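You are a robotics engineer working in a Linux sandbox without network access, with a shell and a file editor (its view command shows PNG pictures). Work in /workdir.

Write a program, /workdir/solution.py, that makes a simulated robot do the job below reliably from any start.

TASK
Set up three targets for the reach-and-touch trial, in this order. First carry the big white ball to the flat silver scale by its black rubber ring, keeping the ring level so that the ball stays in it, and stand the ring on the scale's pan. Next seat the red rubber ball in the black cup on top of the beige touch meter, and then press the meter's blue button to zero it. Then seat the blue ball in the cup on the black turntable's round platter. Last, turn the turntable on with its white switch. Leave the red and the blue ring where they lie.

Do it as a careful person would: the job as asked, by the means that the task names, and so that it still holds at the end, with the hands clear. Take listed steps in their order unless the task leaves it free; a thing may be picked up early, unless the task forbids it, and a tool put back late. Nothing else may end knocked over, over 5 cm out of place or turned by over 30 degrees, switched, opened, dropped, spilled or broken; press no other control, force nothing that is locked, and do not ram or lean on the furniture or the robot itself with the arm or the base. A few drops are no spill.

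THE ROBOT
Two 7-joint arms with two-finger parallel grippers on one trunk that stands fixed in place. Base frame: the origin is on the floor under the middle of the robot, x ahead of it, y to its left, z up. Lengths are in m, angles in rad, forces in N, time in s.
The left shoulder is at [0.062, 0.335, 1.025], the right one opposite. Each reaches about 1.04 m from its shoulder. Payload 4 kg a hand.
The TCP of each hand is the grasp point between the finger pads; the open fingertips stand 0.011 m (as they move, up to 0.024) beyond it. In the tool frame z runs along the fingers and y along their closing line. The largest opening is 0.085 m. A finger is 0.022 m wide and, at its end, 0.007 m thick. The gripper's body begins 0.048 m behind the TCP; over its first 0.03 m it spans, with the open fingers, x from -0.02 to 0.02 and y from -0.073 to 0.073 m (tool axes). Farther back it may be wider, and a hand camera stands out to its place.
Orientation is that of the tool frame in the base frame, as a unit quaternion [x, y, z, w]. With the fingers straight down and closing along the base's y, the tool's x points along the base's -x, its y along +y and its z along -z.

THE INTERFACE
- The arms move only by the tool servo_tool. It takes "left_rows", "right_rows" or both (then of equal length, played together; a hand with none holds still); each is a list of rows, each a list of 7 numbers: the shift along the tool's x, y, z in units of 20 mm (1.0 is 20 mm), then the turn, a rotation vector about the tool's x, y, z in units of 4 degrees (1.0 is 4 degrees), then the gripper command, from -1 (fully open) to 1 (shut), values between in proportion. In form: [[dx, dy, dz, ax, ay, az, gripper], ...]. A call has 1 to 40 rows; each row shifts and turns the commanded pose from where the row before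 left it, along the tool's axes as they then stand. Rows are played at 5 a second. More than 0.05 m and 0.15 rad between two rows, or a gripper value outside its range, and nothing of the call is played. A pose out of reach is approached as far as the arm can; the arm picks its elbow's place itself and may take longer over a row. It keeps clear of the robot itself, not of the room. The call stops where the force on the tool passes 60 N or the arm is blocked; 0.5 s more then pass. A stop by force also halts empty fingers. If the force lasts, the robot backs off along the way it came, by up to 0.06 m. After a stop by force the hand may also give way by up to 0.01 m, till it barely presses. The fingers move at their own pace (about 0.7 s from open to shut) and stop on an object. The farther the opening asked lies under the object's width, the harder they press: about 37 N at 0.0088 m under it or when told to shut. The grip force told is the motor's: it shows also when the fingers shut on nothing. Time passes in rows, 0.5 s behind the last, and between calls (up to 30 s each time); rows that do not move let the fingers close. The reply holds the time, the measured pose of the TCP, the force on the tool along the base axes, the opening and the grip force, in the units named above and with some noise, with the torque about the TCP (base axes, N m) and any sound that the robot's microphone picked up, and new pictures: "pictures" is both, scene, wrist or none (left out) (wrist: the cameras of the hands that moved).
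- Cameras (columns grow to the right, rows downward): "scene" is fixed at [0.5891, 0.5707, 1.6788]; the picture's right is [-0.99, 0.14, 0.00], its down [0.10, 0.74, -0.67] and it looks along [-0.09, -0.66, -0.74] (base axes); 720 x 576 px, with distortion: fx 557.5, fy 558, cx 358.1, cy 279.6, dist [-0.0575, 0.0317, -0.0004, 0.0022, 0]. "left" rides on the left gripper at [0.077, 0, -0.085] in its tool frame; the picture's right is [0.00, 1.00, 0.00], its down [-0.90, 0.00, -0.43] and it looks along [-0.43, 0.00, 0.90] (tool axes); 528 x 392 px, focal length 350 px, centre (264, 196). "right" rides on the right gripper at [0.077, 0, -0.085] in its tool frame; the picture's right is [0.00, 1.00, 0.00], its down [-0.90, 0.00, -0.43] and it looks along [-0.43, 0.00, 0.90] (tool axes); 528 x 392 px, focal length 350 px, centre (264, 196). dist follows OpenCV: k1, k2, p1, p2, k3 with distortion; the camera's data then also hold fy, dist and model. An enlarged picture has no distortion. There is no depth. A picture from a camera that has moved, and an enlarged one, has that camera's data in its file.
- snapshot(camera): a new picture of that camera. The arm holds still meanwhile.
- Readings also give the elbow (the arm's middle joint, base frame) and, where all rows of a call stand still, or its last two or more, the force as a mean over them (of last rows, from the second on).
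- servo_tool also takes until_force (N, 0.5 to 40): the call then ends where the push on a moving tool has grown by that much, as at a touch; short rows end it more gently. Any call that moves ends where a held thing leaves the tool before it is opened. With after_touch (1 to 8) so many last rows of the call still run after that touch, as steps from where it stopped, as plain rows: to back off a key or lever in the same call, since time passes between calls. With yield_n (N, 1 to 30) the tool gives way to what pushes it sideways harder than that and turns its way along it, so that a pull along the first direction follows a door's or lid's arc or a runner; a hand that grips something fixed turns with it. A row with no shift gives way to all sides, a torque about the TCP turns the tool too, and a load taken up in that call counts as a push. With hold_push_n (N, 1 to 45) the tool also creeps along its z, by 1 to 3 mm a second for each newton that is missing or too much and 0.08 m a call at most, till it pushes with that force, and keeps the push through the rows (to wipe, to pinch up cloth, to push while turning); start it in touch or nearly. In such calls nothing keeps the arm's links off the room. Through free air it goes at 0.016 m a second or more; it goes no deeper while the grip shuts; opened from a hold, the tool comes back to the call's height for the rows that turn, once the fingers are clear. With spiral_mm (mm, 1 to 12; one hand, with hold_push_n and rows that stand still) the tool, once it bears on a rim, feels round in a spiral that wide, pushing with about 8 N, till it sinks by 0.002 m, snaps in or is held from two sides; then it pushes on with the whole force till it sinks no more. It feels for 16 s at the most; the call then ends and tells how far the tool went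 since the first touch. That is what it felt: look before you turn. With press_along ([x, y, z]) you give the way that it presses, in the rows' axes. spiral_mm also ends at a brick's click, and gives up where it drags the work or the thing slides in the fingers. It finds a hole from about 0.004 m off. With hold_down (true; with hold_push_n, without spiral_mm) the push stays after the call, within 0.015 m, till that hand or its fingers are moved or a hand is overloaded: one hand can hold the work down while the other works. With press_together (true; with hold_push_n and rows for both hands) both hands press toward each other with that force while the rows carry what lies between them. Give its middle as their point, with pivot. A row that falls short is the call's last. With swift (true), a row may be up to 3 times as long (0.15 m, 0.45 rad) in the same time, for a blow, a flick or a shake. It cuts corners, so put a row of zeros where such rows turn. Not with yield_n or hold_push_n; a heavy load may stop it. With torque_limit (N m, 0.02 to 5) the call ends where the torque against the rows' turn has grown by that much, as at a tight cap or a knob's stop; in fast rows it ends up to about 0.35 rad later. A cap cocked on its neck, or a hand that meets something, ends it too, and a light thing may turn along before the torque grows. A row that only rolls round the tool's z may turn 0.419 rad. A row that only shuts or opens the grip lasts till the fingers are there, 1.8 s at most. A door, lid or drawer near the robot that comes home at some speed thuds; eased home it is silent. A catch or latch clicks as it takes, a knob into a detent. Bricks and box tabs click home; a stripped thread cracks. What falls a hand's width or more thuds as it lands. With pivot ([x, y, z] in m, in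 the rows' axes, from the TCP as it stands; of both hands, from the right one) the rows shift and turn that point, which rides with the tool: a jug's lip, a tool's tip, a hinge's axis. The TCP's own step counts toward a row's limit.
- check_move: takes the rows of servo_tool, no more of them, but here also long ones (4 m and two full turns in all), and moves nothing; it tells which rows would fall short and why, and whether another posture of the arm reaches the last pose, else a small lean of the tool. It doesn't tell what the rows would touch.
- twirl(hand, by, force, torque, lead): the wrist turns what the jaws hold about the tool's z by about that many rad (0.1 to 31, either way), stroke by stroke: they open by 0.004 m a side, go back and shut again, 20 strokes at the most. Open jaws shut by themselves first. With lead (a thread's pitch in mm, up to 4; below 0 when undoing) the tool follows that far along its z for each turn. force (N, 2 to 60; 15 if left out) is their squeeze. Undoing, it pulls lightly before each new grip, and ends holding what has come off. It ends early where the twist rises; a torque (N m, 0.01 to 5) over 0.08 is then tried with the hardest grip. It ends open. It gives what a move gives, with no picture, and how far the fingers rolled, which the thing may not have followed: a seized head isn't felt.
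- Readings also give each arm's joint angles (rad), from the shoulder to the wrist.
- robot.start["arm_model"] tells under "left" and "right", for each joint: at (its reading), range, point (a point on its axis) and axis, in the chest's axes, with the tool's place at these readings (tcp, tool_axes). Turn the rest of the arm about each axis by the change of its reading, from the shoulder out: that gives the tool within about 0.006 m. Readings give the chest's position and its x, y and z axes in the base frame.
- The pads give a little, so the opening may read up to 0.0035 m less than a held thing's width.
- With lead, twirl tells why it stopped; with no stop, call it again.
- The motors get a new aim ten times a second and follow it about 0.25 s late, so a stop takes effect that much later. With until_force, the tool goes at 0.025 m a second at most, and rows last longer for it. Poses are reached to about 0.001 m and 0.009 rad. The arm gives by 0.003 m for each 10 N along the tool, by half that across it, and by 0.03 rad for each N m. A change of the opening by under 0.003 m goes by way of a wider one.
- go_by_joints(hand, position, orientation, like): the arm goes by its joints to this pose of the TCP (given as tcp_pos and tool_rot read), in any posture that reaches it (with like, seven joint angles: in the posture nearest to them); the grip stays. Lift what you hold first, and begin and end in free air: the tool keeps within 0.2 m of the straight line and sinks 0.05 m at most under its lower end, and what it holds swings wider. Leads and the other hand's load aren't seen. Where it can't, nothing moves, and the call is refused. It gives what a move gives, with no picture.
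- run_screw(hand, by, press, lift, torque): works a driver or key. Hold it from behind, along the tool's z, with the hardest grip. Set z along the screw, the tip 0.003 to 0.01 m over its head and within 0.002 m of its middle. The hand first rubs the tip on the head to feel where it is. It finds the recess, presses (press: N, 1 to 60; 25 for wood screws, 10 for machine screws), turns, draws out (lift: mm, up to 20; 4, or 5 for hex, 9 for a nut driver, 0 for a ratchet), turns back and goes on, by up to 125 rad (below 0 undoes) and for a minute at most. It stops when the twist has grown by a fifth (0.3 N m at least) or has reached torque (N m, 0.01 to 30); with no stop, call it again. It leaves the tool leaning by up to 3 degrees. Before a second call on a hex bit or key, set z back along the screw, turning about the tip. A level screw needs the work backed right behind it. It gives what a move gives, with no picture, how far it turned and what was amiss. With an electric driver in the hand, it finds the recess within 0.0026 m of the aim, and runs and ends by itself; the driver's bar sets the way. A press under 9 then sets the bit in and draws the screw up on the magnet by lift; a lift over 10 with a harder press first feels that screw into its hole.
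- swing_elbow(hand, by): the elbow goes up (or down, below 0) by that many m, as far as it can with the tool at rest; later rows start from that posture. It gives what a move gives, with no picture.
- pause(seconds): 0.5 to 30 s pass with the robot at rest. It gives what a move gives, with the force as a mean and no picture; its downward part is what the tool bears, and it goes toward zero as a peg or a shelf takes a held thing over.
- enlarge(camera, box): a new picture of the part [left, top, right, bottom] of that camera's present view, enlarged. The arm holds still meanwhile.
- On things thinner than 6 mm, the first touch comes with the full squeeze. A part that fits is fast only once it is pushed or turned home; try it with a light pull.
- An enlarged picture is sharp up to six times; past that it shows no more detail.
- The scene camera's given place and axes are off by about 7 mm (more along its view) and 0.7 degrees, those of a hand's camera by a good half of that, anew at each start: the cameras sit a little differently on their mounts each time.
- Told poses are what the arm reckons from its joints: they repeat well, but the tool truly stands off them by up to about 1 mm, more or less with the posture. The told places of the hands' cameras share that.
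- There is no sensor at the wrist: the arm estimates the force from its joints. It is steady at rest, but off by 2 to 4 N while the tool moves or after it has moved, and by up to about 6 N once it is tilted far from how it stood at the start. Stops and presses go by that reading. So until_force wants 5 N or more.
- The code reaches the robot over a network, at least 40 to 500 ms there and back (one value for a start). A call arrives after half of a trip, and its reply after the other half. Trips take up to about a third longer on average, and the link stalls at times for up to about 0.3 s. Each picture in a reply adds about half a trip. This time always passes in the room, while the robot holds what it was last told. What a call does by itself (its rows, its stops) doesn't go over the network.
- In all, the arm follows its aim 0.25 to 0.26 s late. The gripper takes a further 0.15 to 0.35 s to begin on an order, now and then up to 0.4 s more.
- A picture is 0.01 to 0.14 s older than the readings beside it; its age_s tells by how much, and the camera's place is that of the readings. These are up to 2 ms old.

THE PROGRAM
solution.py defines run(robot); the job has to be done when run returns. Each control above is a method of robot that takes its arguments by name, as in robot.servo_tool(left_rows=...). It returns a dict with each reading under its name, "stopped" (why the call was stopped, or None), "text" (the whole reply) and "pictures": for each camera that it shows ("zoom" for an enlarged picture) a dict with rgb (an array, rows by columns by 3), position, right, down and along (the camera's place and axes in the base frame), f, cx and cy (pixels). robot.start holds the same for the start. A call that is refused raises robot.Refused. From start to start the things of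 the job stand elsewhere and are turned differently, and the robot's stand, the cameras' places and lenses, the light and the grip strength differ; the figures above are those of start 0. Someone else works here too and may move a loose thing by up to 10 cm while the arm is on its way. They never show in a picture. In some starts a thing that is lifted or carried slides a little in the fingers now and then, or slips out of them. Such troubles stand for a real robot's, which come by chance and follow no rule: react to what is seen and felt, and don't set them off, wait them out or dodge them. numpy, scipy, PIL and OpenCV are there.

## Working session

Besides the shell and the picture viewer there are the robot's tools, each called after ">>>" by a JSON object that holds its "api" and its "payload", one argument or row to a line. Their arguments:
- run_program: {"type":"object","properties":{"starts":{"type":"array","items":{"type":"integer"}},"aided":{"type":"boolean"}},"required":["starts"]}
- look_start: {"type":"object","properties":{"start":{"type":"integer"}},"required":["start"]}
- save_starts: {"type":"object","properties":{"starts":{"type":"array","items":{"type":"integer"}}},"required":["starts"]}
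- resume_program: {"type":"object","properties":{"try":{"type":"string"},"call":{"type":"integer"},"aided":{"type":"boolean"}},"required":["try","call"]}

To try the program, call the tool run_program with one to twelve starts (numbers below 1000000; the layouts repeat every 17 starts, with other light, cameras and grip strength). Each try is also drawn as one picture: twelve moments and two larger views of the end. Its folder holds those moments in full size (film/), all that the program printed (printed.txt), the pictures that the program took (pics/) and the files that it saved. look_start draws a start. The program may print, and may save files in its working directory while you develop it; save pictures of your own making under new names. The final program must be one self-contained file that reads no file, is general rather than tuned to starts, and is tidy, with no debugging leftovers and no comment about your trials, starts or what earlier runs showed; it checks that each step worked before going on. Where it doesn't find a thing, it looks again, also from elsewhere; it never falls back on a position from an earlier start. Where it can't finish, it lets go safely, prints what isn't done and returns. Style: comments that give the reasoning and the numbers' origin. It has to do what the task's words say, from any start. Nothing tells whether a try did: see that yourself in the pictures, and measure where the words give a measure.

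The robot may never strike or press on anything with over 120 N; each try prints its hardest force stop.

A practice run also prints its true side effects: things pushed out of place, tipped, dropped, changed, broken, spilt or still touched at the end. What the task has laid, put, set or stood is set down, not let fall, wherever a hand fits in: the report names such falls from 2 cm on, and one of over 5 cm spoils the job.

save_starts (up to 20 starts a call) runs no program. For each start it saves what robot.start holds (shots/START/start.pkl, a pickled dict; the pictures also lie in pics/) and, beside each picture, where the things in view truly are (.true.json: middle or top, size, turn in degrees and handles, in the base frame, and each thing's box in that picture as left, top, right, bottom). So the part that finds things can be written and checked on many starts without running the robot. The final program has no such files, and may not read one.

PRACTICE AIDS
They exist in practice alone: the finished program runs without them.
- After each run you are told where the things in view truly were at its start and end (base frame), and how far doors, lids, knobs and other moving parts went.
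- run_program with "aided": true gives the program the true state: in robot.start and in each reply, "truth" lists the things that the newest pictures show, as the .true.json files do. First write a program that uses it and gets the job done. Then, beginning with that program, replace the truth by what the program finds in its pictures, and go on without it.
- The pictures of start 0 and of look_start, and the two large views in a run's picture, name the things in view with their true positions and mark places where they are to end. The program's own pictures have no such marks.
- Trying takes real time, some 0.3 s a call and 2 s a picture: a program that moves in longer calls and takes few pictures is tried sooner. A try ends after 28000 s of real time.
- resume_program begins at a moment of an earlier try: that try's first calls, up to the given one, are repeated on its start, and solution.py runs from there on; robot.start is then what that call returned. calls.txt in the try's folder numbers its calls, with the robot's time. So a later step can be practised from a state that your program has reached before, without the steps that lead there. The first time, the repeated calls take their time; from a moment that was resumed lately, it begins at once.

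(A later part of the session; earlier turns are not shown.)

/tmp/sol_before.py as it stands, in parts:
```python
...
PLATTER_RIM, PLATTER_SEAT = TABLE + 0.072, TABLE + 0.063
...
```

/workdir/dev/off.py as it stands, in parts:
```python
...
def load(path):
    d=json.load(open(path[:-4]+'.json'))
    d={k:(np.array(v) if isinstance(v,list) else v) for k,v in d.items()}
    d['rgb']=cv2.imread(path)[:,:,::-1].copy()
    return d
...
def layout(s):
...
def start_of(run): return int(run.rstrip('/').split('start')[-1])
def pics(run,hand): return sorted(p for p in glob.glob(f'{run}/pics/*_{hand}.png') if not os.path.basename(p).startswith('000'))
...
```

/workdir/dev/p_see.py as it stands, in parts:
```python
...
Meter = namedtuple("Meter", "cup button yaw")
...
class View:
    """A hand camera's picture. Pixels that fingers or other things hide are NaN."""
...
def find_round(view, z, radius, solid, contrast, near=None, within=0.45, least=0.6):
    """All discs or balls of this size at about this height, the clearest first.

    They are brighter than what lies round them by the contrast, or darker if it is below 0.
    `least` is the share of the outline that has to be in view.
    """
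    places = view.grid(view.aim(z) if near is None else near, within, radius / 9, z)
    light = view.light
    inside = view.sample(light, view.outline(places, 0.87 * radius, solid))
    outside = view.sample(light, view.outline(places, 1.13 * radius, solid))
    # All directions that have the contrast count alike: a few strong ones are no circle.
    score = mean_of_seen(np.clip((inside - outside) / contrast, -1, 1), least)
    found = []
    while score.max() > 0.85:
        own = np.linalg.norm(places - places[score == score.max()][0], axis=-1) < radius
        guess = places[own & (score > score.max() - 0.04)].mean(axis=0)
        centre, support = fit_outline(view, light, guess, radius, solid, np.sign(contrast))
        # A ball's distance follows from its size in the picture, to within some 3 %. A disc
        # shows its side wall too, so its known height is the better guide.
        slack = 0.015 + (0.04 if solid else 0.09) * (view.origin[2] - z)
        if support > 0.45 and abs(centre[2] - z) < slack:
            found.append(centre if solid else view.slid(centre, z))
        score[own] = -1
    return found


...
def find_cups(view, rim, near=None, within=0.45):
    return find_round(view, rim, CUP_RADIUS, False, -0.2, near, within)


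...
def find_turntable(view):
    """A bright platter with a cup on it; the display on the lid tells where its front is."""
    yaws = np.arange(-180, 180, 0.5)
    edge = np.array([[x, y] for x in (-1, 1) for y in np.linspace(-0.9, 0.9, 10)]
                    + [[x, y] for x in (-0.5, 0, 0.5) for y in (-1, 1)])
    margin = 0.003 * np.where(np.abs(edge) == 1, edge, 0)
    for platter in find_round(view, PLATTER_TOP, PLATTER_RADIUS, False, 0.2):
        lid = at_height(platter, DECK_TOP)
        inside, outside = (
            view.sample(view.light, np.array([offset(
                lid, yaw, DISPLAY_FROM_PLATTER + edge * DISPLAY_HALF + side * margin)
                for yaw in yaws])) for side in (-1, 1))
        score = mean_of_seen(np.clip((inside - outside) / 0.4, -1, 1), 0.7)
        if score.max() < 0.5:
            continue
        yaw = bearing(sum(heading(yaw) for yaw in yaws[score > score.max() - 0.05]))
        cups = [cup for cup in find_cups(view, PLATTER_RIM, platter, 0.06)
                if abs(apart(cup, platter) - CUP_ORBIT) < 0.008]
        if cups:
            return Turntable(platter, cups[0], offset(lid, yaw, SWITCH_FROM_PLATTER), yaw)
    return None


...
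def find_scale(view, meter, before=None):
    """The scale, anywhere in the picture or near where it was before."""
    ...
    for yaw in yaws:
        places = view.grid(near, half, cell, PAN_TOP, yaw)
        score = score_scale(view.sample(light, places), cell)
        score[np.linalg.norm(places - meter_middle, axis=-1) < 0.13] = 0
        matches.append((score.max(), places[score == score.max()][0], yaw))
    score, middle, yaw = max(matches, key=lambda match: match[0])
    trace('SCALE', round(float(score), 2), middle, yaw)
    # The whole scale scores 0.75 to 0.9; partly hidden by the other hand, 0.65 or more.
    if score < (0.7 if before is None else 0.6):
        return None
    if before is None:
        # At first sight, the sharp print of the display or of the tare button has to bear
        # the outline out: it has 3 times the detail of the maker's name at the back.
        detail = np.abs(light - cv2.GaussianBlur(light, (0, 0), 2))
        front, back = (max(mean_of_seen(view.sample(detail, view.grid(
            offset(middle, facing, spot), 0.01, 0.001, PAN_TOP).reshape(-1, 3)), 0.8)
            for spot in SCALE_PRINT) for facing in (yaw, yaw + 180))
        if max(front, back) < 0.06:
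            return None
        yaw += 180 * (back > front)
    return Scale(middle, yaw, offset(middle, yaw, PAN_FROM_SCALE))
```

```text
truly, parts that move: zero button slides from 0 (shut) to 4 (open) mm: -0 at the start, -0 to 4 on the way, -0 at the end; turntable switch turns from -25 (shut) to 25 (open) degrees: -25 at the start, -25 to 25 on the way, 25 at the end; bench scale tare button slides from 0 (shut) to 2 (open) mm: -0 at the start, -0 to -0 on the way, -0 at the end; speed dial turns from -50 (shut) to 50 (open) degrees: -50 at the start, -50 to -50 on the way, -50 at the end; touch meter switch turns from -25 (shut) to 25 (open) degrees: 25 at the start, 25 to 25 on the way, 25 at the end; turntable platter turns from 0 (shut) to 360 (open) degrees: 0 at the start, 0 to 734.3 on the way, 734.3 at the end; touch meter cup slides from -1 (shut) to 6 (open) mm: 0 at the start, 0 to 3 on the way, 0.8 at the end; roll timer switch turns from -25 (shut) to 25 (open) degrees: -25 at the start, -25 to -25 on the way, -25 at the end
Trying to find the things: not found anywhere: scale
Done: find the things
Done: stand the white ball's ring on the scale
Done: seat the red ball on the meter
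Done: zero the meter
Done: seat the blue ball on the turntable
Done: switch the turntable on

start 210: the program ran to its end; ended at 250 s after 119 calls; force stops 0; side effects: none; picture: runs/020_start210/film.png
truly, at the start (base frame, m): rubber ball ring middle [0.76, -0.27, 0.857], turned -90.0 degrees; bench scale pan top [0.538, 0.022, 0.868], turned -90.0 degrees; red ball middle [0.57, -0.23, 0.88], turned -90.0 degrees; touch meter seat top [0.81, -0.02, 0.917], turned -90.0 degrees; zero button middle [0.679, -0.065, 0.909], slid to -0.0 (shut 0.0, open 0.004); blue ball middle [0.53, 0.23, 0.878], turned -90.0 degrees; turntable cup top [0.825, 0.195, 0.914], turned -90.0 degrees; turntable switch middle [0.672, 0.32, 0.905], turned to -25.0 degrees (shut -25.0, open 25.0); rubber ball ring middle [0.53, 0.23, 0.857], turned -90.0 degrees; speed dial middle [0.678, 0.17, 0.91], turned to -50.0 degrees (shut -50.0, open 50.0); bench scale middle [0.52, 0.022, 0.859], turned -90.0 degrees; bench scale tare button middle [0.434, -0.033, 0.869], slid to -0.0 (shut 0.0, open 0.002); touch meter switch middle [0.683, 0.028, 0.91], turned to 25.0 degrees (shut -25.0, open 25.0); rubber ball ring middle [0.57, -0.23, 0.857], turned -90.0 degrees
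truly, at the end (base frame, m): rubber ball ring middle [0.76, -0.27, 0.857], turned -90.0 degrees; bench scale pan top [0.538, 0.022, 0.868], turned -90.0 degrees; red ball middle [0.57, -0.23, 0.88], turned -90.0 degrees; touch meter seat top [0.81, -0.02, 0.917], turned -90.0 degrees; zero button middle [0.679, -0.065, 0.909], slid to -0.0 (shut 0.0, open 0.004); blue ball middle [0.53, 0.23, 0.878], turned -90.0 degrees; turntable cup top [0.825, 0.195, 0.914], turned -90.0 degrees; turntable switch middle [0.672, 0.32, 0.905], turned to -25.0 degrees (shut -25.0, open 25.0); reset button middle [0.78, 0.435, 0.899], slid to -0.0 (shut 0.0, open 0.004); roll timer switch middle [0.773, 0.505, 0.9], turned to -25.0 degrees (shut -25.0, open 25.0); touch meter switch middle [0.683, 0.028, 0.91], turned to 25.0 degrees (shut -25.0, open 25.0); bench scale middle [0.52, 0.022, 0.859], turned -90.0 degrees; bench scale tare button middle [0.434, -0.033, 0.869], slid to -0.0 (shut 0.0, open 0.002); turntable platter middle [0.825, 0.232, 0.906], turned to 0.0 degrees (shut 0.0, open 360.0); speed dial middle [0.678, 0.17, 0.91], turned to -50.0 degrees (shut -50.0, open 50.0); wooden ball middle [0.702, 0.649, 0.879], turned -90.0 degrees
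truly, parts that move: zero button slides from 0 (shut) to 4 (open) mm: -0 at the start, -0 to -0 on the way, -0 at the end; turntable switch turns from -25 (shut) to 25 (open) degrees: -25 at the start, -25 to -25 on the way, -25 at the end; speed dial turns from -50 (shut) to 50 (open) degrees: -50 at the start, -50 to -50 on the way, -50 at the end; bench scale tare button slides from 0 (shut) to 2 (open) mm: -0 at the start, -0 to -0 on the way, -0 at the end; touch meter switch turns from -25 (shut) to 25 (open) degrees: 25 at the start, 25 to 25 on the way, 25 at the end; turntable platter turns from 0 (shut) to 360 (open) degrees: 0 at the start, 0 to 0 on the way, 0 at the end; touch meter cup slides from -1 (shut) to 6 (open) mm: 0 at the start, 0 to 0 on the way, 0 at the end; reset button slides from 0 (shut) to 4 (open) mm: -0 at the start, -0 to -0 on the way, -0 at the end
Trying to find the things: not found anywhere: turntable
Trying to find the things: not found anywhere: turntable
Trying to find the things: not found anywhere: turntable
Trying to find the things: not found anywhere: turntable
Trying to find the things: not found anywhere: turntable
Trying to find the things: not found anywhere: turntable
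Not done: find the things; stand the white ball's ring on the scale; seat the red ball on the meter; zero the meter; seat the blue ball on the turntable; switch the turntable on

start 211: the program ran to its end; ended at 246 s after 118 calls; force stops 0; side effects: none; picture: runs/020_start211/film.png
truly, at the start (base frame, m): rubber ball ring middle [0.71, -0.32, 0.857], turned -90.0 degrees; bench scale pan top [0.488, -0.131, 0.868], turned -90.0 degrees; red ball middle [0.52, -0.28, 0.88], turned -90.0 degrees; touch meter seat top [0.76, -0.07, 0.917], turned -90.0 degrees; zero button middle [0.629, -0.115, 0.909], slid to -0.0 (shut 0.0, open 0.004); blue ball middle [0.48, 0.18, 0.878], turned -90.0 degrees; turntable cup top [0.775, 0.145, 0.914], turned -90.0 degrees; turntable switch middle [0.622, 0.27, 0.905], turned to -25.0 degrees (shut -25.0, open 25.0); rubber ball ring middle [0.48, 0.18, 0.857], turned -90.0 degrees; speed dial middle [0.628, 0.12, 0.91], turned to -50.0 degrees (shut -50.0, open 50.0); touch meter switch middle [0.633, -0.022, 0.91], turned to 25.0 degrees (shut -25.0, open 25.0); bench scale middle [0.47, -0.131, 0.859], turned -90.0 degrees; touch probe middle [0.46, 0.378, 0.86], turned -90.0 degrees
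truly, at the end (base frame, m): rubber ball ring middle [0.487, -0.135, 0.875], turned -80.0 degrees; red ball middle [0.76, -0.071, 0.947], turned -122.0 degrees; touch meter seat top [0.76, -0.07, 0.917], turned -90.0 degrees; zero button middle [0.629, -0.115, 0.909], slid to -0.0 (shut 0.0, open 0.004); blue ball middle [0.806, 0.223, 0.941], turned 50.0 degrees; turntable cup top [0.807, 0.222, 0.914], turned 45.0 degrees; turntable switch middle [0.632, 0.27, 0.905], turned to 25.0 degrees (shut -25.0, open 25.0); touch probe middle [0.46, 0.378, 0.86], turned -90.0 degrees; roll timer switch middle [0.723, 0.455, 0.9], turned to -25.0 degrees (shut -25.0, open 25.0); reset button middle [0.73, 0.385, 0.899], slid to -0.0 (shut 0.0, open 0.004); rubber ball ring middle [0.52, -0.28, 0.857], turned -90.0 degrees; white ball middle [0.487, -0.135, 0.92], turned -85.0 degrees; rubber ball ring middle [0.48, 0.18, 0.857], turned -90.0 degrees; speed dial middle [0.628, 0.12, 0.91], turned to -50.0 degrees (shut -50.0, open 50.0); bench scale tare button middle [0.384, -0.186, 0.869], slid to -0.0 (shut 0.0, open 0.002); turntable platter middle [0.78, 0.195, 0.906], turned to 855.4 degrees (shut 0.0, open 360.0)
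truly, parts that move: zero button slides from 0 (shut) to 4 (open) mm: -0 at the start, -0 to 3.6 on the way, -0 at the end; turntable switch turns from -25 (shut) to 25 (open) degrees: -25 at the start, -25 to 25 on the way, 25 at the end; speed dial turns from -50 (shut) to 50 (open) degrees: -50 at the start, -50 to -50 on the way, -50 at the end; touch meter switch turns from -25 (shut) to 25 (open) degrees: 25 at the start, 25 to 25 on the way, 25 at the end; turntable platter turns from 0 (shut) to 360 (open) degrees: 0 at the start, -0.1 to 855.4 on the way, 855.4 at the end; touch meter cup slides from -1 (shut) to 6 (open) mm: 0 at the start, 0 to 2.2 on the way, 0.8 at the end; reset button slides from 0 (shut) to 4 (open) mm: -0 at the start, -0 to -0 on the way, -0 at the end; roll timer switch turns from -25 (shut) to 25 (open) degrees: -25 at the start, -25 to -25 on the way, -25 at the end
Done: find the things
Done: stand the white ball's ring on the scale
Done: seat the red ball on the meter
Done: zero the meter
Done: seat the blue ball on the turntable
Done: switch the turntable on
```

```bash
cd /workdir && ls runs/020_start200 runs/020_start200/pics | head -80 && cut -c1-200 runs/020_start200/calls.txt | head -170
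```

```text
runs/020_start200:
calls.txt
film
film.png
pics
printed.txt
solution.py

runs/020_start200/pics:
000_left.json
000_left.png
000_right.json
000_right.png
000_scene.json
000_scene.png
003_left.json
003_left.png
006_right.json
006_right.png
009_right.json
009_right.png
013_right.json
013_right.png
015_right.json
015_right.png
019_left.json
019_left.png
021_left.json
021_left.png
026_right.json
026_right.png
029_right.json
029_right.png
033_left.json
033_left.png
038_right.json
038_right.png
040_right.json
040_right.png
045_right.json
045_right.png
061_right.json
061_right.png
065_right.json
065_right.png
070_right.json
070_right.png
074_right.json
074_right.png
076_right.json
076_right.png
092_right.json
092_right.png
097_right.json
097_right.png
100_right.json
100_right.png
103_right.json
103_right.png
113_right.json
113_right.png
118_right.json
118_right.png
122_right.json
122_right.png
125_right.json
125_right.png
128_right.json
128_right.png
143_right.json
143_right.png
148_right.json
148_right.png
151_right.json
151_right.png
153_right.json
153_right.png
169_right.json
169_right.png
173_right.json
1 10.3 s go_by_joints
2 10.4 s snapshot
3 20.4 s go_by_joints
4 20.6 s snapshot
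5 25.7 s go_by_joints
6 25.8 s snapshot
7 31.5 s go_by_joints
8 32.5 s servo_tool
9 32.7 s snapshot
10 35.1 s servo_tool
11 35.3 s snapshot
12 39.0 s go_by_joints
13 40.1 s servo_tool
14 40.2 s snapshot
15 42.9 s servo_tool
16 43.1 s snapshot
17 44.9 s servo_tool
18 48.9 s go_by_joints
19 49.9 s servo_tool
20 50.0 s snapshot
21 52.5 s servo_tool
22 52.7 s snapshot
23 54.5 s servo_tool
24 60.6 s go_by_joints
25 60.7 s snapshot
26 69.1 s servo_tool
27 76.7 s go_by_joints
28 76.9 s snapshot
29 79.3 s servo_tool
30 79.5 s snapshot
31 83.2 s servo_tool
32 86.2 s servo_tool
33 87.0 s servo_tool
34 87.1 s snapshot
35 89.1 s servo_tool
36 89.9 s servo_tool
37 91.9 s servo_tool
38 94.0 s servo_tool
39 96.2 s servo_tool
40 97.4 s servo_tool
41 99.1 s servo_tool
42 100.8 s servo_tool
43 106.4 s go_by_joints
44 111.5 s go_by_joints
45 112.3 s servo_tool
46 112.4 s snapshot
47 113.7 s servo_tool
48 115.5 s go_by_joints
49 116.4 s servo_tool
50 116.5 s snapshot
51 117.8 s servo_tool
52 119.8 s go_by_joints
53 120.6 s servo_tool
54 120.8 s snapshot
55 124.6 s servo_tool
56 127.2 s go_by_joints
57 127.3 s snapshot
58 129.2 s servo_tool
59 129.3 s snapshot
60 133.1 s servo_tool
61 134.8 s servo_tool
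62 136.5 s servo_tool
63 137.3 s servo_tool
64 138.2 s servo_tool
65 139.0 s servo_tool
66 140.3 s servo_tool
67 141.9 s servo_tool
68 142.7 s servo_tool
69 144.3 s servo_tool
70 145.8 s servo_tool
71 147.5 s go_by_joints
72 148.3 s servo_tool
73 148.4 s snapshot
74 149.7 s servo_tool
75 151.3 s go_by_joints
76 152.4 s servo_tool
77 152.5 s snapshot
78 156.2 s servo_tool
79 158.4 s go_by_joints
80 158.6 s snapshot
81 160.4 s servo_tool
82 160.5 s snapshot
83 164.3 s servo_tool
84 166.3 s servo_tool
85 167.6 s servo_tool
86 168.8 s servo_tool
87 170.5 s servo_tool
88 171.9 s servo_tool
89 173.6 s go_by_joints
90 174.5 s servo_tool
91 174.6 s snapshot
92 175.8 s servo_tool
93 177.6 s go_by_joints
94 178.6 s servo_tool
95 178.7 s snapshot
96 180.0 s servo_tool
97 181.3 s go_by_joints
98 182.3 s servo_tool
99 182.4 s snapshot
100 185.4 s servo_tool
101 187.1 s go_by_joints
102 187.2 s snapshot
103 189.0 s servo_tool
104 189.2 s snapshot
105 193.0 s servo_tool
106 194.2 s servo_tool
107 195.5 s servo_tool
108 196.4 s servo_tool
109 197.2 s servo_tool
110 198.1 s servo_tool
111 199.4 s servo_tool
112 200.7 s servo_tool
113 201.6 s servo_tool
114 203.2 s servo_tool
115 204.7 s servo_tool
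116 206.4 s go_by_joints
117 207.3 s servo_tool
118 207.5 s snapshot
119 208.8 s servo_tool
120 210.4 s go_by_joints
121 211.4 s servo_tool
122 211.5 s snapshot
123 214.6 s servo_tool
124 216.8 s go_by_joints
125 216.9 s snapshot
126 218.8 s servo_tool
127 219.0 s snapshot
128 222.8 s servo_tool
129 224.0 s servo_tool
130 225.4 s servo_tool
131 226.2 s servo_tool
132 227.0 s servo_tool
133 227.8 s servo_tool
134 228.9 s servo_tool
135 230.3 s servo_tool
136 231.3 s servo_tool
137 233.0 s servo_tool
138 234.4 s servo_tool
139 236.1 s go_by_joints
140 236.9 s servo_tool
141 237.1 s snapshot
142 238.3 s servo_tool
143 240.1 s go_by_joints
144 241.1 s servo_tool
145 241.2 s snapshot
146 245.2 s servo_tool
147 247.5 s go_by_joints
148 247.7 s snapshot
149 249.4 s servo_tool
150 249.6 s snapshot
151 253.2 s servo_tool
152 254.5 s servo_tool
153 255.9 s servo_tool
154 257.1 s servo_tool
155 258.8 s servo_tool
156 260.2 s servo_tool
```

View /workdir/runs/020_start200/film.png

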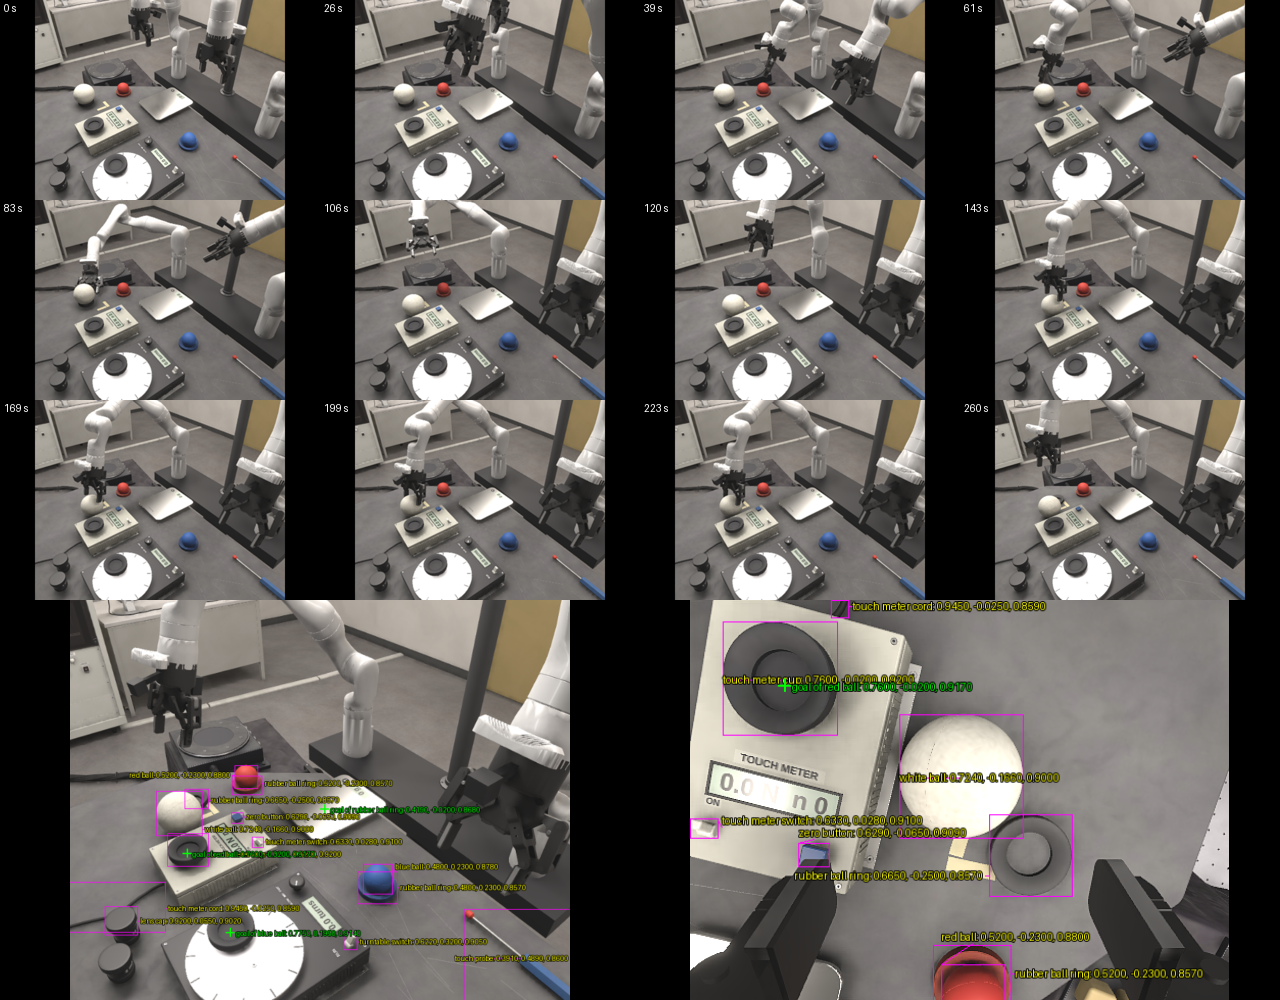

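```bash
cd /workdir && ls runs/020_start208/pics | grep png | head -30 | tr '\n' ' '; echo; ls runs/020_start210/pics | grep png | head -30 | tr '\n' ' '; echo; cat dev/off.py; cat dev/tile.py; cat dev/trailer.py; cat dev/x3.py; cat dev/mkexp.sh; ls dev; ls shots | tr '\n' ' '; ls runs | tr '\n' ' '
```

```text
000_left.png 000_right.png 000_scene.png 003_left.png 006_right.png 009_right.png 013_left.png 016_right.png 019_left.png 022_right.png 025_left.png 028_right.png 032_left.png 035_right.png 038_right.png 042_left.png 045_right.png 048_left.png 051_right.png 053_left.png 056_right.png 061_left.png 064_right.png 066_right.png 070_left.png 072_right.png 075_left.png 077_right.png 080_left.png 082_right.png 
000_left.png 000_right.png 000_scene.png 003_left.png 006_right.png 009_right.png 013_left.png 016_right.png 018_left.png 021_right.png 023_left.png 026_right.png 030_left.png 032_right.png 035_right.png 039_left.png 041_right.png 044_left.png 046_right.png 049_left.png 051_right.png 055_left.png 058_right.png 060_right.png 064_left.png 066_right.png 069_left.png 071_right.png 074_left.png 076_right.png 
"""offline helpers: load saved pictures and the truth"""
import json,glob,os,cv2,numpy as np
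np.set_printoptions(precision=4,suppress=True,linewidth=200)
def load(path):
    d=json.load(open(path[:-4]+'.json'))
    d={k:(np.array(v) if isinstance(v,list) else v) for k,v in d.items()}
    d['rgb']=cv2.imread(path)[:,:,::-1].copy()
    return d
_L={}
def layout(s):
    s%=17
    if s in _L: return _L[s]
    T={}
    for c in('scene','left','right'):
        for t in json.load(open(f'/workdir/shots/{s}/pics/000_{c}.true.json'))['things']:
            T[t['name']]=np.array(t.get('centre',t.get('top')))
    o=T['red ball']-[0.57,-0.28,0.88]
    _L[s]=dict(white=o+[0.76,-0.32,0.902],red=T['red ball'],blue=T['blue ball'],pan=T['bench scale pan'],seat=T['touch meter seat'],cup=T['turntable cup'],
        button=o+[0.679,-0.115,0.913],platter=o+[0.825,0.19,0.906],switch=o+[0.677,0.27,0.895])
    return _L[s]
def start_of(run): return int(run.rstrip('/').split('start')[-1])
def pics(run,hand): return sorted(p for p in glob.glob(f'{run}/pics/*_{hand}.png') if not os.path.basename(p).startswith('000'))
def ortho(pic,z,c,half,cell):
    n=int(2*half/cell);g=(np.arange(n)-n/2+.5)*cell
    P=np.stack([c[0]-g[:,None]+0*g[None],c[1]-g[None]+0*g[:,None],np.full((n,n),z)],-1)-pic['position']
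    d=P@pic['along'];u=pic['cx']+pic['f']*(P@pic['right'])/d-.5;v=pic['cy']+pic['f']*(P@pic['down'])/d-.5
    return cv2.remap(pic['rgb'],u.astype('f'),v.astype('f'),cv2.INTER_CUBIC)
import sys, cv2, numpy as np
out=sys.argv[1]; cols=int(sys.argv[2]); w=int(sys.argv[3]); fs=sys.argv[4:]
ims=[]
for f in fs:
    im=cv2.imread(f); h=int(round(im.shape[0]*w/im.shape[1])); im=cv2.resize(im,(w,h),interpolation=cv2.INTER_AREA if w<im.shape[1] else cv2.INTER_CUBIC)
    cv2.putText(im,'/'.join(f.split('/')[-3::2])[:-4],(4,14),0,0.45,(0,255,255),1); ims.append(im)
H=max(i.shape[0] for i in ims)
ims=[np.pad(i,((0,H-i.shape[0]),(0,0),(0,0))) for i in ims]
while len(ims)%cols: ims.append(ims[0]*0)
cv2.imwrite(out,np.vstack([np.hstack(ims[i:i+cols]) for i in range(0,len(ims),cols)]))


# ---- development only
trace = print
def run(robot, _run=run):
    import sys, json, builtins, traceback
    np.set_printoptions(precision=4, suppress=True, linewidth=200)
    log = open('log.txt', 'w', buffering=1); out = sys.stdout
    class Tee:
        def write(s, t):
            log.write(t)
            if t.startswith(('Trying', 'Not done', 'The ')): out.write(t[:200] + '\n')
        def flush(s): pass
    sys.stdout = Tee()
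    T = {}; N = [0]
    def note(r):
        for t in r.get('truth') or []:
            n = t['name']; c = np.array(t.get('centre', t.get('top')))
            if n not in ('white ball', 'red ball', 'blue ball', 'bench scale', 'touch probe'): continue
            if n in T and np.linalg.norm(T[n] - c) > 0.003: print('      truth', n, T[n], '->', c)
            T[n] = c
    note(robot.start)
    class Spy:
        def __getattr__(s, name):
            f = getattr(robot, name)
            if name in ('start', 'Refused'): return f
            def call(**k):
                N[0] += 1; r = f(**k)
                h = k.get('hand') or k.get('camera') or ('left' if 'left_rows' in k else 'right')
                if 'time' in r and name != 'check_move':
                    print(f"  {N[0]} {name[:5]} {h[0]} t{r['time']} p{r[h+'_tcp_pos']} w{r[h+'_width']} g{r[h+'_grasp_force']} F{r[h+'_contact_force']} q{np.round(r[h+'_joint angles'],2).tolist()}")
                    for l in r['text'].split('\n'):
                        if not l.startswith(('time', 'left_', 'right_', 'chest', 'right joints', 'left joints')): print('     >', l[:160])
                else: print(f"  {N[0]} {name} {h}")
                note(r); return r
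            return call
    try: _run(Spy())
    except Exception: traceback.print_exc(file=out); traceback.print_exc(file=log)
    sys.stdout = out

_find = Job.find_things
def _pre(self):
    # takes up the state after the real slip of try 016_start123
    self.ring = self.right.pose.position
    self.right.release(); self.right.rise()
    _find(self)
    self.right.mount = np.array([-0.001, 0.0026, -0.0007, -0.001, -0.0012, 0.0001])
    self.known['white'] = at_height(self.ring, 0.902)
Job.find_things = _pre
def _stop(self): raise SystemExit
#!/bin/bash
# builds solution.py from the parts with an experiment's run(); $1 = experiment file
cd /workdir; cat dev/p_head.py dev/p_see.py dev/p_arm.py dev/p_job.py $1 dev/trailer.py > solution.py
python -c "import ast;ast.parse(open('solution.py').read())"
build.sh
e1.py
e2.py
e3.py
e4.py
e5.py
ed.py
lib0.py
m0.png
m1.png
m2.png
mkexp.sh
mont.py
off.py
old
p_arm.py
p_head.py
p_job.py
p_see.py
pr.sh
sol_010.py
t1.py
t10.py
t11.py
t12.py
t13.py
t14.py
t15.py
t16.py
t2.py
t3.py
t4.py
t5.py
t6.py
t7.py
t8.py
t9.py
tile.py
trailer.py
v.png
v2.png
x1.py
x2.py
x3.py
0 1 10 11 12 13 14 15 16 2 3 4 5 6 7 8 9 002_start6 003_start11 004_start11 005_start11 006_start0 007_start13 007_start15 007_start2 007_start23 007_start27 007_start4 007_start5 007_start9 008_start4 009_start4 010_start101 010_start102 010_start103 010_start104 010_start105 010_start106 010_start107 010_start108 010_start109 010_start110 010_start111 010_start112 011_start101 012_start101 013_start101 014_start101 014_start105 014_start110 015_start101 016_start113 016_start114 016_start115 016_start116 016_start117 016_start118 016_start119 016_start120 016_start121 016_start122 016_start123 016_start124 017_start123 018_start123 019_start123 020_start200 020_start201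 020_start202 020_start203 020_start204 020_start205 020_start206 020_start207 020_start208 020_start209 020_start210 020_start211 
```

```bash
cd /workdir && R=runs/020_start208/pics; python dev/tile.py dev/v.png 3 440 $R/003_left.png $R/006_right.png $R/009_right.png $R/013_left.png $R/016_right.png $R/028_right.png; R=runs/020_start210/pics; python dev/tile.py dev/v2.png 3 440 $R/003_left.png $R/006_right.png $R/009_right.png $R/013_left.png $R/018_left.png $R/023_left.png; cat dev/t16.py; head -50 dev/t12.py
```

```text
# regression: old and new finders on all saved pictures of some runs
import sys,importlib.util; sys.path[:0]=['/workdir','/workdir/dev']
from off import *
from multiprocessing import Pool
def mod(p,n):
    sp=importlib.util.spec_from_file_location(n,p);m=importlib.util.module_from_spec(sp);sp.loader.exec_module(m);m.trace=lambda*a:0;return m
O,N=mod('/tmp/sol_before.py','o'),mod('/workdir/solution.py','n')
def one(run):
    out=[];cnt=0
    for h in('left','right'):
        bal=None
        for p in pics(run,h):
            pic=load(p)
            if bal is None: bal=np.median(pic['rgb'][:238].reshape(-1,3),axis=0).astype('f')+4
            r=[]
            for M in(O,N):
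                v=M.View(pic,bal,np.zeros(6))
                m=M.find_meter(v);t=M.find_turntable(v)
                r.append(dict(w=M.find_white_ball(v,0.85),m=m and m.cup,t=t and t.cup))
            for k in r[0]:
                a,b=r[0][k],r[1][k];cnt+=b is not None
                if (a is None)!=(b is None) or (a is not None and np.abs(a-b).max()>0.002): out.append((p,k,a,b))
    return out,cnt
if __name__=='__main__':
    with Pool(os.cpu_count()) as P:
        for o,c in P.imap(one,sorted(glob.glob('/workdir/runs/016_*'))):
            print(c)
            for x in o: print(*x)
import sys,time,warnings,pickle;sys.path.insert(0,'dev')
from off import *
src=''.join(open(f'dev/p_{n}.py').read() for n in('head','see','arm','job'))
exec(src.replace('score > 0.58','score > 0.5'))
for run in sys.argv[1:]:
    s=start_of(run);L=layout(s);true=L['pan']-[.018,0,0]
    for h in('left','right'):
        P=pics(run,h);bal=np.median(load(P[0])['rgb'][:240].reshape(-1,3),axis=0).astype('f')+4
        for p in P[:2] if s!=105 else P[:5]:
            v=View(load(p),bal,np.zeros(6));light=v.light
            det=np.abs(light-cv2.GaussianBlur(light,(0,0),2))
            O=sorted(scale_outlines(v,v.aim(PAN_TOP),0.36,np.arange(-90,90,2.)),key=lambda o:-o[0])
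            O=[o for o in O if apart(o[1],L['seat']-[.055,0,0])>0.13]
            def ev(m,y):
                g=v.grid(offset(m,y,TARE_FROM_SCALE),0.009,0.001,PAN_TOP,y).reshape(-1,3)
                d=offset(m,y,np.stack(np.meshgrid(np.linspace(-.008,.008,15)-.086,np.linspace(-.015,.02,30)),-1).reshape(-1,2))
                i=v.grid(offset(m,y,[0.01,0]),0.055,0.003,PAN_TOP,y).reshape(-1,3)
                shows_tare_button(v,offset(m,y,TARE_FROM_SCALE))
                return [round(float(mean_of_seen(v.sample(det,x),0.8)),3) for x in(g,d,i)]+[round(float(DBG['tare']),2)]
            T=[o for o in O if apart(o[1],true)<0.014 and abs(o[2])<5][:1]
            W=[(round(float(o[0]),2),ev(o[1],o[2]+k),(o[1]-true)[:2].round(2).tolist(),o[2]+k) for o in O if apart(o[1],true)>0.02 for k in(0,180)]
            W=[w for w in W if w[1][0]>0.012 and w[1][1]>0.006]
            if T or W: print(s,os.path.basename(p)[:5],[(round(float(o[0]),2),ev(o[1],o[2]),ev(o[1],o[2]+180)[:2]) for o in T],'W',W[:2],flush=True)
```

View /workdir/dev/v.png

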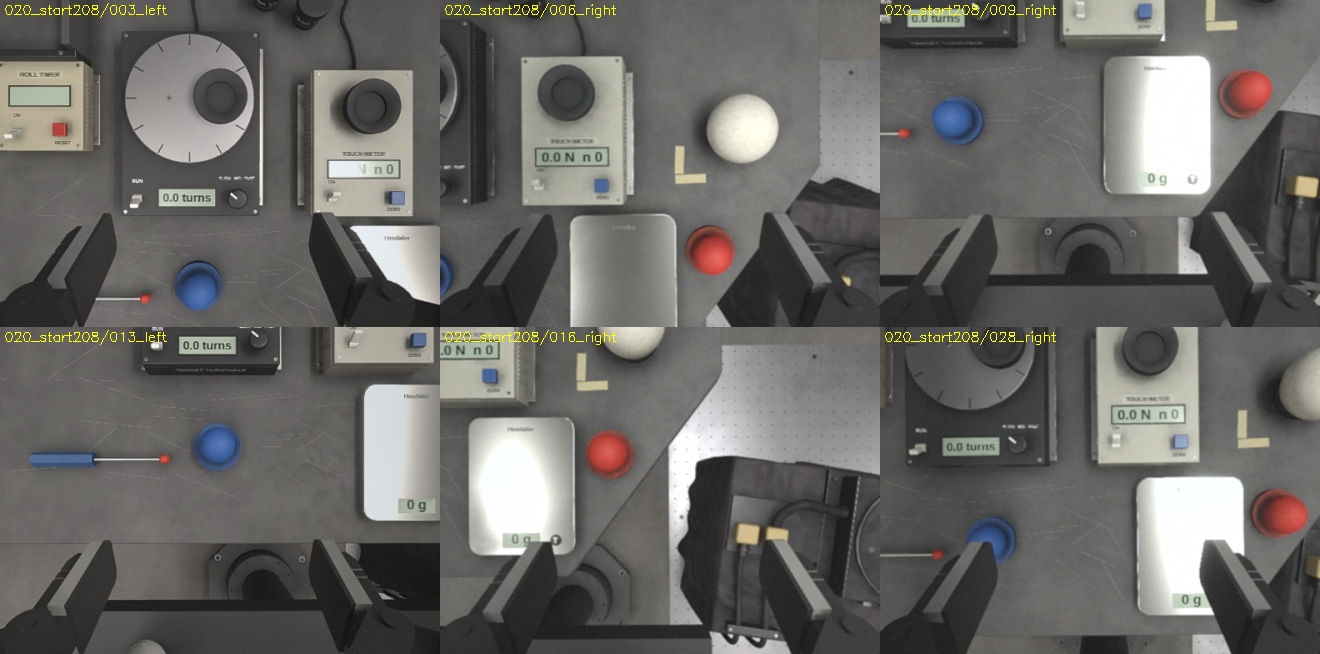

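View /workdir/dev/v2.png

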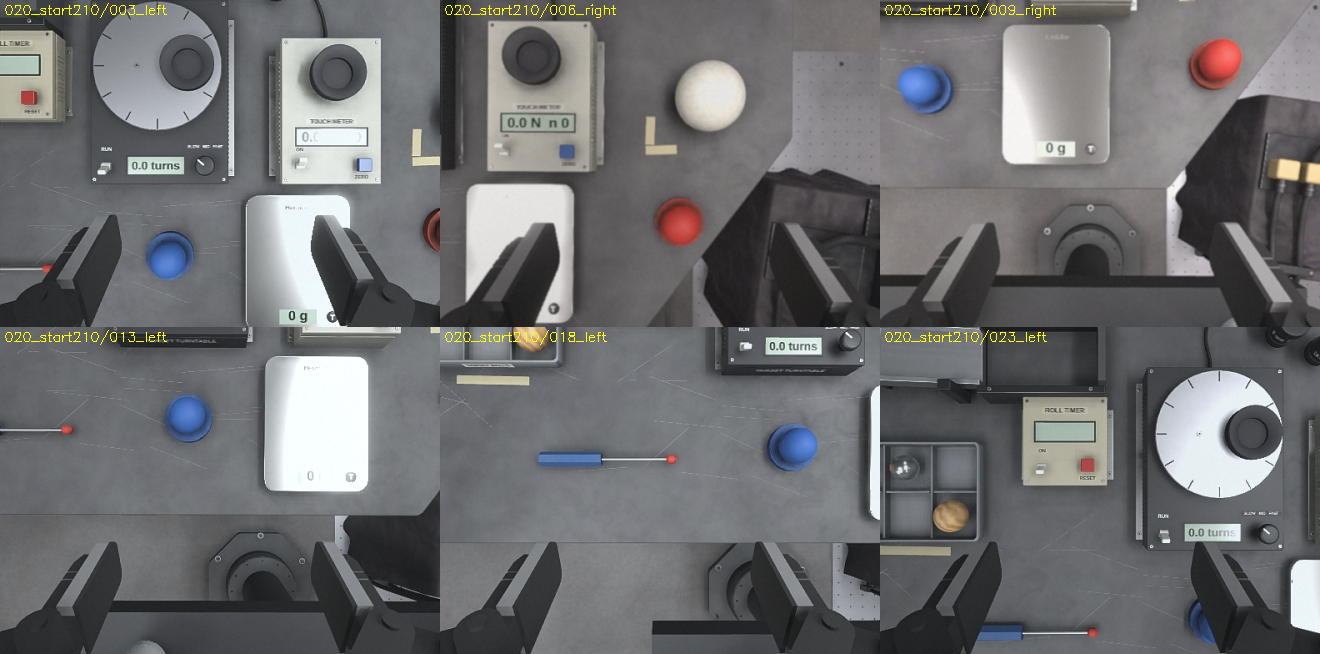

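```bash
cd /workdir && cat > dev/t17.py <<'E'
import sys,time,warnings,pickle;sys.path.insert(0,'dev')
from off import *
src=''.join(open(f'dev/p_{n}.py').read() for n in('head','see','arm','job'))
src=src.replace("    if score < (0.7 if before","    print('   scale',round(float(score),2),middle,yaw)\n    if score < (0.7 if before").replace("        if max(front, back) < 0.06:","        print('   print',front,back)\n        if max(front, back) < 0.06:")
src=src.replace("        if score.max() < 0.5:\n","        print('   platter',platter,score.max())\n        if score.max() < 0.5:\n").replace("        if cups:\n            return Turn","        print('   cups',cups,find_cups(view, PLATTER_RIM, platter, 0.06))\n        if cups:\n            return Turn")
src=src.replace("        if support > 0.45 and abs(centre[2] - z) < slack:","        print('     round',radius,score.max(),guess,centre,support,slack)\n        if support > 0.45 and abs(centre[2] - z) < slack:")
trace=lambda*a:0
exec(src)
for run,what in (('runs/020_start208','s'),('runs/020_start209','s'),('runs/020_start210','t')):
    s=start_of(run);L=layout(s);print(run,L['pan'],L['platter'],L['cup'])
    for h in('left','right'):
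        P=pics(run,h);bal=np.median(load(P[0])['rgb'][:238].reshape(-1,3),axis=0).astype('f')+4
        for p in P[:5 if h=='right' else 4]:
            v=View(load(p),bal,np.zeros(6));print(' ',os.path.basename(p))
            if what=='s': r=find_scale(v,Meter(L['seat'],L['button'],0))
            else: r=find_turntable(v)
            print('   ->',r is not None)
E
python dev/t17.py; nproc
```

```text
runs/020_start208 [ 0.488 -0.14   0.868] [0.775 0.19  0.906] [0.775 0.145 0.914]
  003_left.png
   scale 0.59 [0.5835 0.4109 0.868 ] -2
   -> False
  013_left.png
   scale 0.57 [0.6782 0.2024 0.868 ] -90
   -> False
  019_left.png
   scale 0.56 [0.6974 0.6706 0.868 ] -90
   -> False
  025_left.png
   scale 0.62 [0.6627 0.6317 0.868 ] 0
   -> False
  006_right.png
   scale 0.71 [ 0.4704 -0.1446  0.868 ] 0
   print -1.0 0.02149447832518424
   -> False
  009_right.png
   scale 0.9 [ 0.4705 -0.1409  0.868 ] 0
   print 0.0532456439098263 0.026400568263601012
   -> False
  016_right.png
   scale 0.73 [ 0.466  -0.1453  0.868 ] 2
   print -1.0 0.033406179778429926
   -> False
  022_right.png
   scale 0.55 [ 0.5392 -0.3385  0.868 ] -4
   -> False
  028_right.png
   scale 0.86 [ 0.4705 -0.1388  0.868 ] 0
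   print -1.0 0.0040506808395558746
   -> False
runs/020_start209 [0.438 0.086 0.868] [0.725 0.24  0.906] [0.725 0.195 0.914]
  003_left.png
   scale 0.65 [0.4226 0.0869 0.868 ] -4
   -> False
  012_left.png
   scale 0.88 [0.4137 0.082  0.868 ] 0
   print 0.07798107951676765 0.03042915672942354
   -> True
  017_left.png
   scale 0.61 [0.7323 0.4973 0.868 ] -90
   -> False
  022_left.png
   scale 0.57 [0.5553 0.4835 0.868 ] -90
   -> False
  006_right.png
   scale 0.46 [ 0.3876 -0.2542  0.868 ] -24
   -> False
  008_right.png
   scale 0.86 [0.4178 0.0802 0.868 ] 0
   print 0.1091369923009894 0.020628996176514227
   -> True
  014_right.png
   scale 0.56 [ 0.3673 -0.5202  0.868 ] -8
   -> False
  020_right.png
   scale 0.53 [ 0.7628 -0.5309  0.868 ] -90
   -> False
  025_right.png
   scale 0.69 [0.4198 0.0805 0.868 ] 0
   -> False
runs/020_start210 [0.538 0.022 0.868] [0.825 0.24  0.906] [0.825 0.195 0.914]
  003_left.png
     round 0.095 0.8605323064894903 [0.8204 0.2444 0.906 ] [0.8236 0.243  0.895 ] 1.0 0.05286299999999999
   platter [0.8199 0.2407 0.906 ] 0.3442520361680251
   -> False
  013_left.png
   -> False
  018_left.png
   -> False
  023_left.png
   -> False
  006_right.png
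   -> False
  009_right.png
   -> False
  016_right.png
   -> False
  021_right.png
   -> False
  026_right.png
   -> False
2
```

```bash
cd /workdir && grep -l "left the tool" runs/*/log.txt runs/*/printed.txt 2>/dev/null | tr '\n' ' '; echo; for r in 010_start101 016_start123 014_start101; do echo == $r; sed 's/ q\[.*//' runs/$r/log.txt | cut -c1-150 | grep -B9 -A3 -m1 "left the tool"; done; echo; for r in runs/016_start1{13,14,15,16,17,18,19,20,21,22,24}; do echo == $r;  sed 's/ q\[.*//' $r/log.txt | grep -E "servo r .* w0\.07[0-9]* g(1[0-9]|[2-9][0-9]|[5-9])\." | cut -c1-130 | head -4; done
```

```text
runs/007_start15/log.txt runs/010_start101/log.txt runs/011_start101/log.txt runs/012_start101/log.txt runs/015_start101/log.txt runs/016_start123/log.txt runs/017_start123/log.txt runs/018_start123/log.txt runs/003_start11/printed.txt runs/004_start11/printed.txt runs/010_start101/printed.txt runs/015_start101/printed.txt runs/016_start123/printed.txt runs/017_start123/printed.txt runs/018_start123/printed.txt runs/020_start200/printed.txt 
== 010_start101
  24 servo r t58.6 p[0.6986, -0.2864, 0.8671] w0.0853 g0.0 F[0.2, 0.7, 0.3]
  25 servo r t60.5 p[0.6991, -0.2861, 0.8673] w0.0745 g10.6 F[0.2, -0.1, 2.6]
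      truth white ball [ 0.71  -0.27   0.902] -> [ 0.713 -0.267  0.905]
RING 0.006 [0.0008 0.0001 0.0004] 0.0745 10.6
  26 servo r t61.8 p[0.6983, -0.2854, 0.8873] w0.0745 g10.6 F[0.8, 1.3, -0.5]
      truth white ball [ 0.713 -0.267  0.905] -> [ 0.712 -0.266  0.924]
ROOM 0.004166666666666667 [ 0.4793 -0.101   0.8847] 70.0 0.4883883701392537
CARRY z 0.9297070107468124
  27 servo r t67.7 p[0.6981, -0.2859, 0.9286] w0.0704 g0.1 F[0.9, 0.7, -1.3]
     > stopped in row 4 (right hand): the held thing left the tool; the commanded pose is now the measured one
      truth white ball [ 0.712 -0.266  0.924] -> [ 0.865 -0.163  0.9  ]
Trying to stand the white ball's ring on the scale: the right hand was stopped: stopped in row 4 (right hand): the held thing left the tool; the comma
  28 servo l t68.4 p[0.3829, 0.0661, 1.1561] w0.0853 g0.1 F[-2.3, -0.5, -0.2]
== 016_start123
  33 servo r t81.6 p[0.6743, -0.3672, 0.8687] w0.0852 g0.0 F[0.9, 0.7, -3.7]
  34 snapshot right
CAL [ 0.7081 -0.3195  0.9022] [-0.001   0.0026 -0.0007 -0.001  -0.0012  0.0001] 0.6
  35 servo r t84.2 p[0.6965, -0.336, 0.8676] w0.0852 g0.1 F[1.3, 1.3, -3.1]
  36 servo r t86.1 p[0.6966, -0.3364, 0.8678] w0.0736 g10.9 F[0.7, 1.2, 0.1]
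      truth white ball [ 0.71  -0.32   0.902] -> [ 0.712 -0.315  0.905]
RING 0.006 [-0.0001 -0.0006  0.0007] 0.0736 10.9
CARRY z 0.9297070107468124
  37 servo r t88.2 p[0.6968, -0.3368, 0.9185] w0.0701 g0.1 F[0.9, 3.4, -3.2]
     > stopped in row 7 (right hand): the held thing left the tool; the commanded pose is now the measured one
      truth white ball [ 0.712 -0.315  0.905] -> [ 0.73  -0.292  0.914]
Trying to stand the white ball's ring on the scale: the right hand was stopped: stopped in row 7 (right hand): the held thing left the tool; the comma
  38 servo r t89.3 p[0.6967, -0.337, 0.918] w0.0848 g0.2 F[0.9, 3.6, -4.3]
== 014_start101

== runs/016_start113
  36 servo r t82.7 p[0.6981, -0.2869, 0.8668] w0.0748 g20.7 F[-0.8, 0.5, -0.8]
  37 servo r t85.0 p[0.6979, -0.2872, 0.9502] w0.0748 g21.0 F[1.1, 1.1, -2.2]
  38 servo r t89.6 p[0.4816, 0.0454, 0.9495] w0.0748 g21.7 F[0.0, 0.8, -0.8]
  40 servo r t91.5 p[0.4831, 0.0455, 0.905] w0.0748 g20.8 F[0.8, 1.0, -2.6]
== runs/016_start114
  37 servo r t85.1 p[0.7476, -0.287, 0.8665] w0.0743 g14.5 F[0.7, -1.9, -2.7]
  38 servo r t87.4 p[0.7478, -0.2866, 0.9447] w0.0743 g14.7 F[-0.3, -2.4, -2.5]
  39 servo r t91.6 p[0.531, -0.0003, 0.9449] w0.0743 g15.1 F[-0.4, -0.6, -0.8]
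  41 servo r t93.7 p[0.5326, 0.0006, 0.9055] w0.0743 g15.1 F[0.3, -1.3, -1.6]
== runs/016_start115
  37 servo r t106.5 p[0.7001, -0.2865, 0.8677] w0.0744 g13.6 F[1.6, -1.5, 0.1]
  38 servo r t108.8 p[0.7, -0.2866, 0.9337] w0.0748 g14.9 F[1.7, -3.6, -1.9]
  39 servo r t113.6 p[0.4184, -0.0398, 0.9329] w0.0748 g14.6 F[-0.1, -1.7, -3.1]
  41 servo r t116.4 p[0.42, -0.0394, 0.905] w0.0748 g15.4 F[1.3, -0.2, -1.6]
== runs/016_start116
  49 servo r t119.4 p[0.6493, -0.2864, 0.866] w0.0752 g20.3 F[-3.7, -2.2, 4.7]
  50 servo r t121.7 p[0.6485, -0.2862, 0.9347] w0.0752 g19.9 F[-3.9, -2.2, 3.7]
  51 servo r t125.8 p[0.4355, -0.0742, 0.9333] w0.0752 g20.5 F[-2.0, -1.4, 2.7]
  53 servo r t128.4 p[0.4347, -0.0733, 0.9045] w0.0752 g20.3 F[-2.4, -2.3, 2.5]
== runs/016_start117
  38 servo r t94.0 p[0.6489, -0.3356, 0.8674] w0.0752 g13.9 F[2.0, -0.3, 0.3]
  39 servo r t96.1 p[0.6486, -0.3352, 0.9339] w0.0748 g13.9 F[1.9, 0.2, -0.1]
  40 servo r t99.8 p[0.4333, -0.1313, 0.9352] w0.0748 g14.2 F[1.5, 0.4, 1.2]
  42 servo r t101.8 p[0.4332, -0.1329, 0.9039] w0.0748 g13.5 F[2.4, 0.1, 0.7]
== runs/016_start118
  38 servo r t93.2 p[0.6981, -0.2897, 0.8666] w0.0736 g10.0 F[-1.3, 1.1, 1.7]
  39 servo r t95.3 p[0.698, -0.2899, 0.9296] w0.0736 g10.0 F[-0.6, 0.1, 1.3]
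  40 servo r t99.0 p[0.4788, -0.1029, 0.9293] w0.0736 g10.0 F[0.4, -0.7, 1.9]
  42 servo r t101.3 p[0.4789, -0.1021, 0.9052] w0.0736 g10.1 F[-0.9, 0.5, 2.0]
== runs/016_start119
  36 servo r t83.9 p[0.7492, -0.3358, 0.8662] w0.0752 g14.9 F[-1.0, 0.2, -0.1]
  37 servo r t86.0 p[0.7485, -0.336, 0.935] w0.0752 g14.6 F[-1.3, -0.1, -2.1]
  38 servo r t89.8 p[0.5337, -0.1207, 0.9341] w0.0752 g14.9 F[-1.0, -0.5, -0.4]
  40 servo r t91.7 p[0.5324, -0.1203, 0.9048] w0.0752 g13.9 F[0.3, 0.7, 0.5]
== runs/016_start120
  38 servo r t92.4 p[0.6999, -0.2855, 0.868] w0.0756 g11.2 F[-0.5, 0.7, 1.4]
  39 servo r t95.0 p[0.6996, -0.2857, 0.95] w0.0756 g10.6 F[-0.1, 1.0, 0.0]
  40 servo r t99.9 p[0.4829, 0.0514, 0.9495] w0.0756 g10.9 F[-0.1, 1.1, 0.6]
  42 servo r t102.2 p[0.4835, 0.052, 0.9052] w0.0752 g10.9 F[-0.2, 0.1, 1.9]
== runs/016_start121
  36 servo r t88.9 p[0.6481, -0.3867, 0.8665] w0.0747 g19.0 F[-1.5, 1.2, 0.2]
  37 servo r t91.6 p[0.6483, -0.3865, 0.9497] w0.0747 g19.0 F[1.3, 1.4, -2.3]
  38 servo r t96.1 p[0.4378, -0.0925, 0.9497] w0.0747 g18.4 F[0.3, 0.4, -1.2]
  40 servo r t98.6 p[0.439, -0.0924, 0.9046] w0.0747 g19.0 F[-0.3, 2.4, 0.8]
== runs/016_start122
  49 servo r t104.0 p[0.6485, -0.2861, 0.8673] w0.0749 g9.1 F[0.1, 4.0, 2.1]
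  50 servo r t106.4 p[0.649, -0.2858, 0.9504] w0.0749 g9.3 F[-1.1, 4.7, 1.5]
  51 servo r t110.6 p[0.4417, -0.0042, 0.9495] w0.0749 g9.8 F[-1.4, 1.6, -0.5]
  53 servo r t112.6 p[0.4401, -0.0039, 0.9052] w0.0749 g9.6 F[-2.4, 2.8, 2.6]
== runs/016_start124
  51 servo r t119.5 p[0.6487, -0.2869, 0.867] w0.0744 g11.9 F[-1.5, 0.3, 1.4]
  52 servo r t122.1 p[0.6482, -0.2873, 0.949] w0.0744 g11.8 F[-1.5, 1.3, 0.8]
  53 servo r t127.0 p[0.4418, 0.0663, 0.9513] w0.0744 g11.7 F[1.5, -0.4, -0.1]
  55 servo r t129.6 p[0.4393, 0.066, 0.9042] w0.0744 g11.7 F[1.7, 0.7, 0.7]
```

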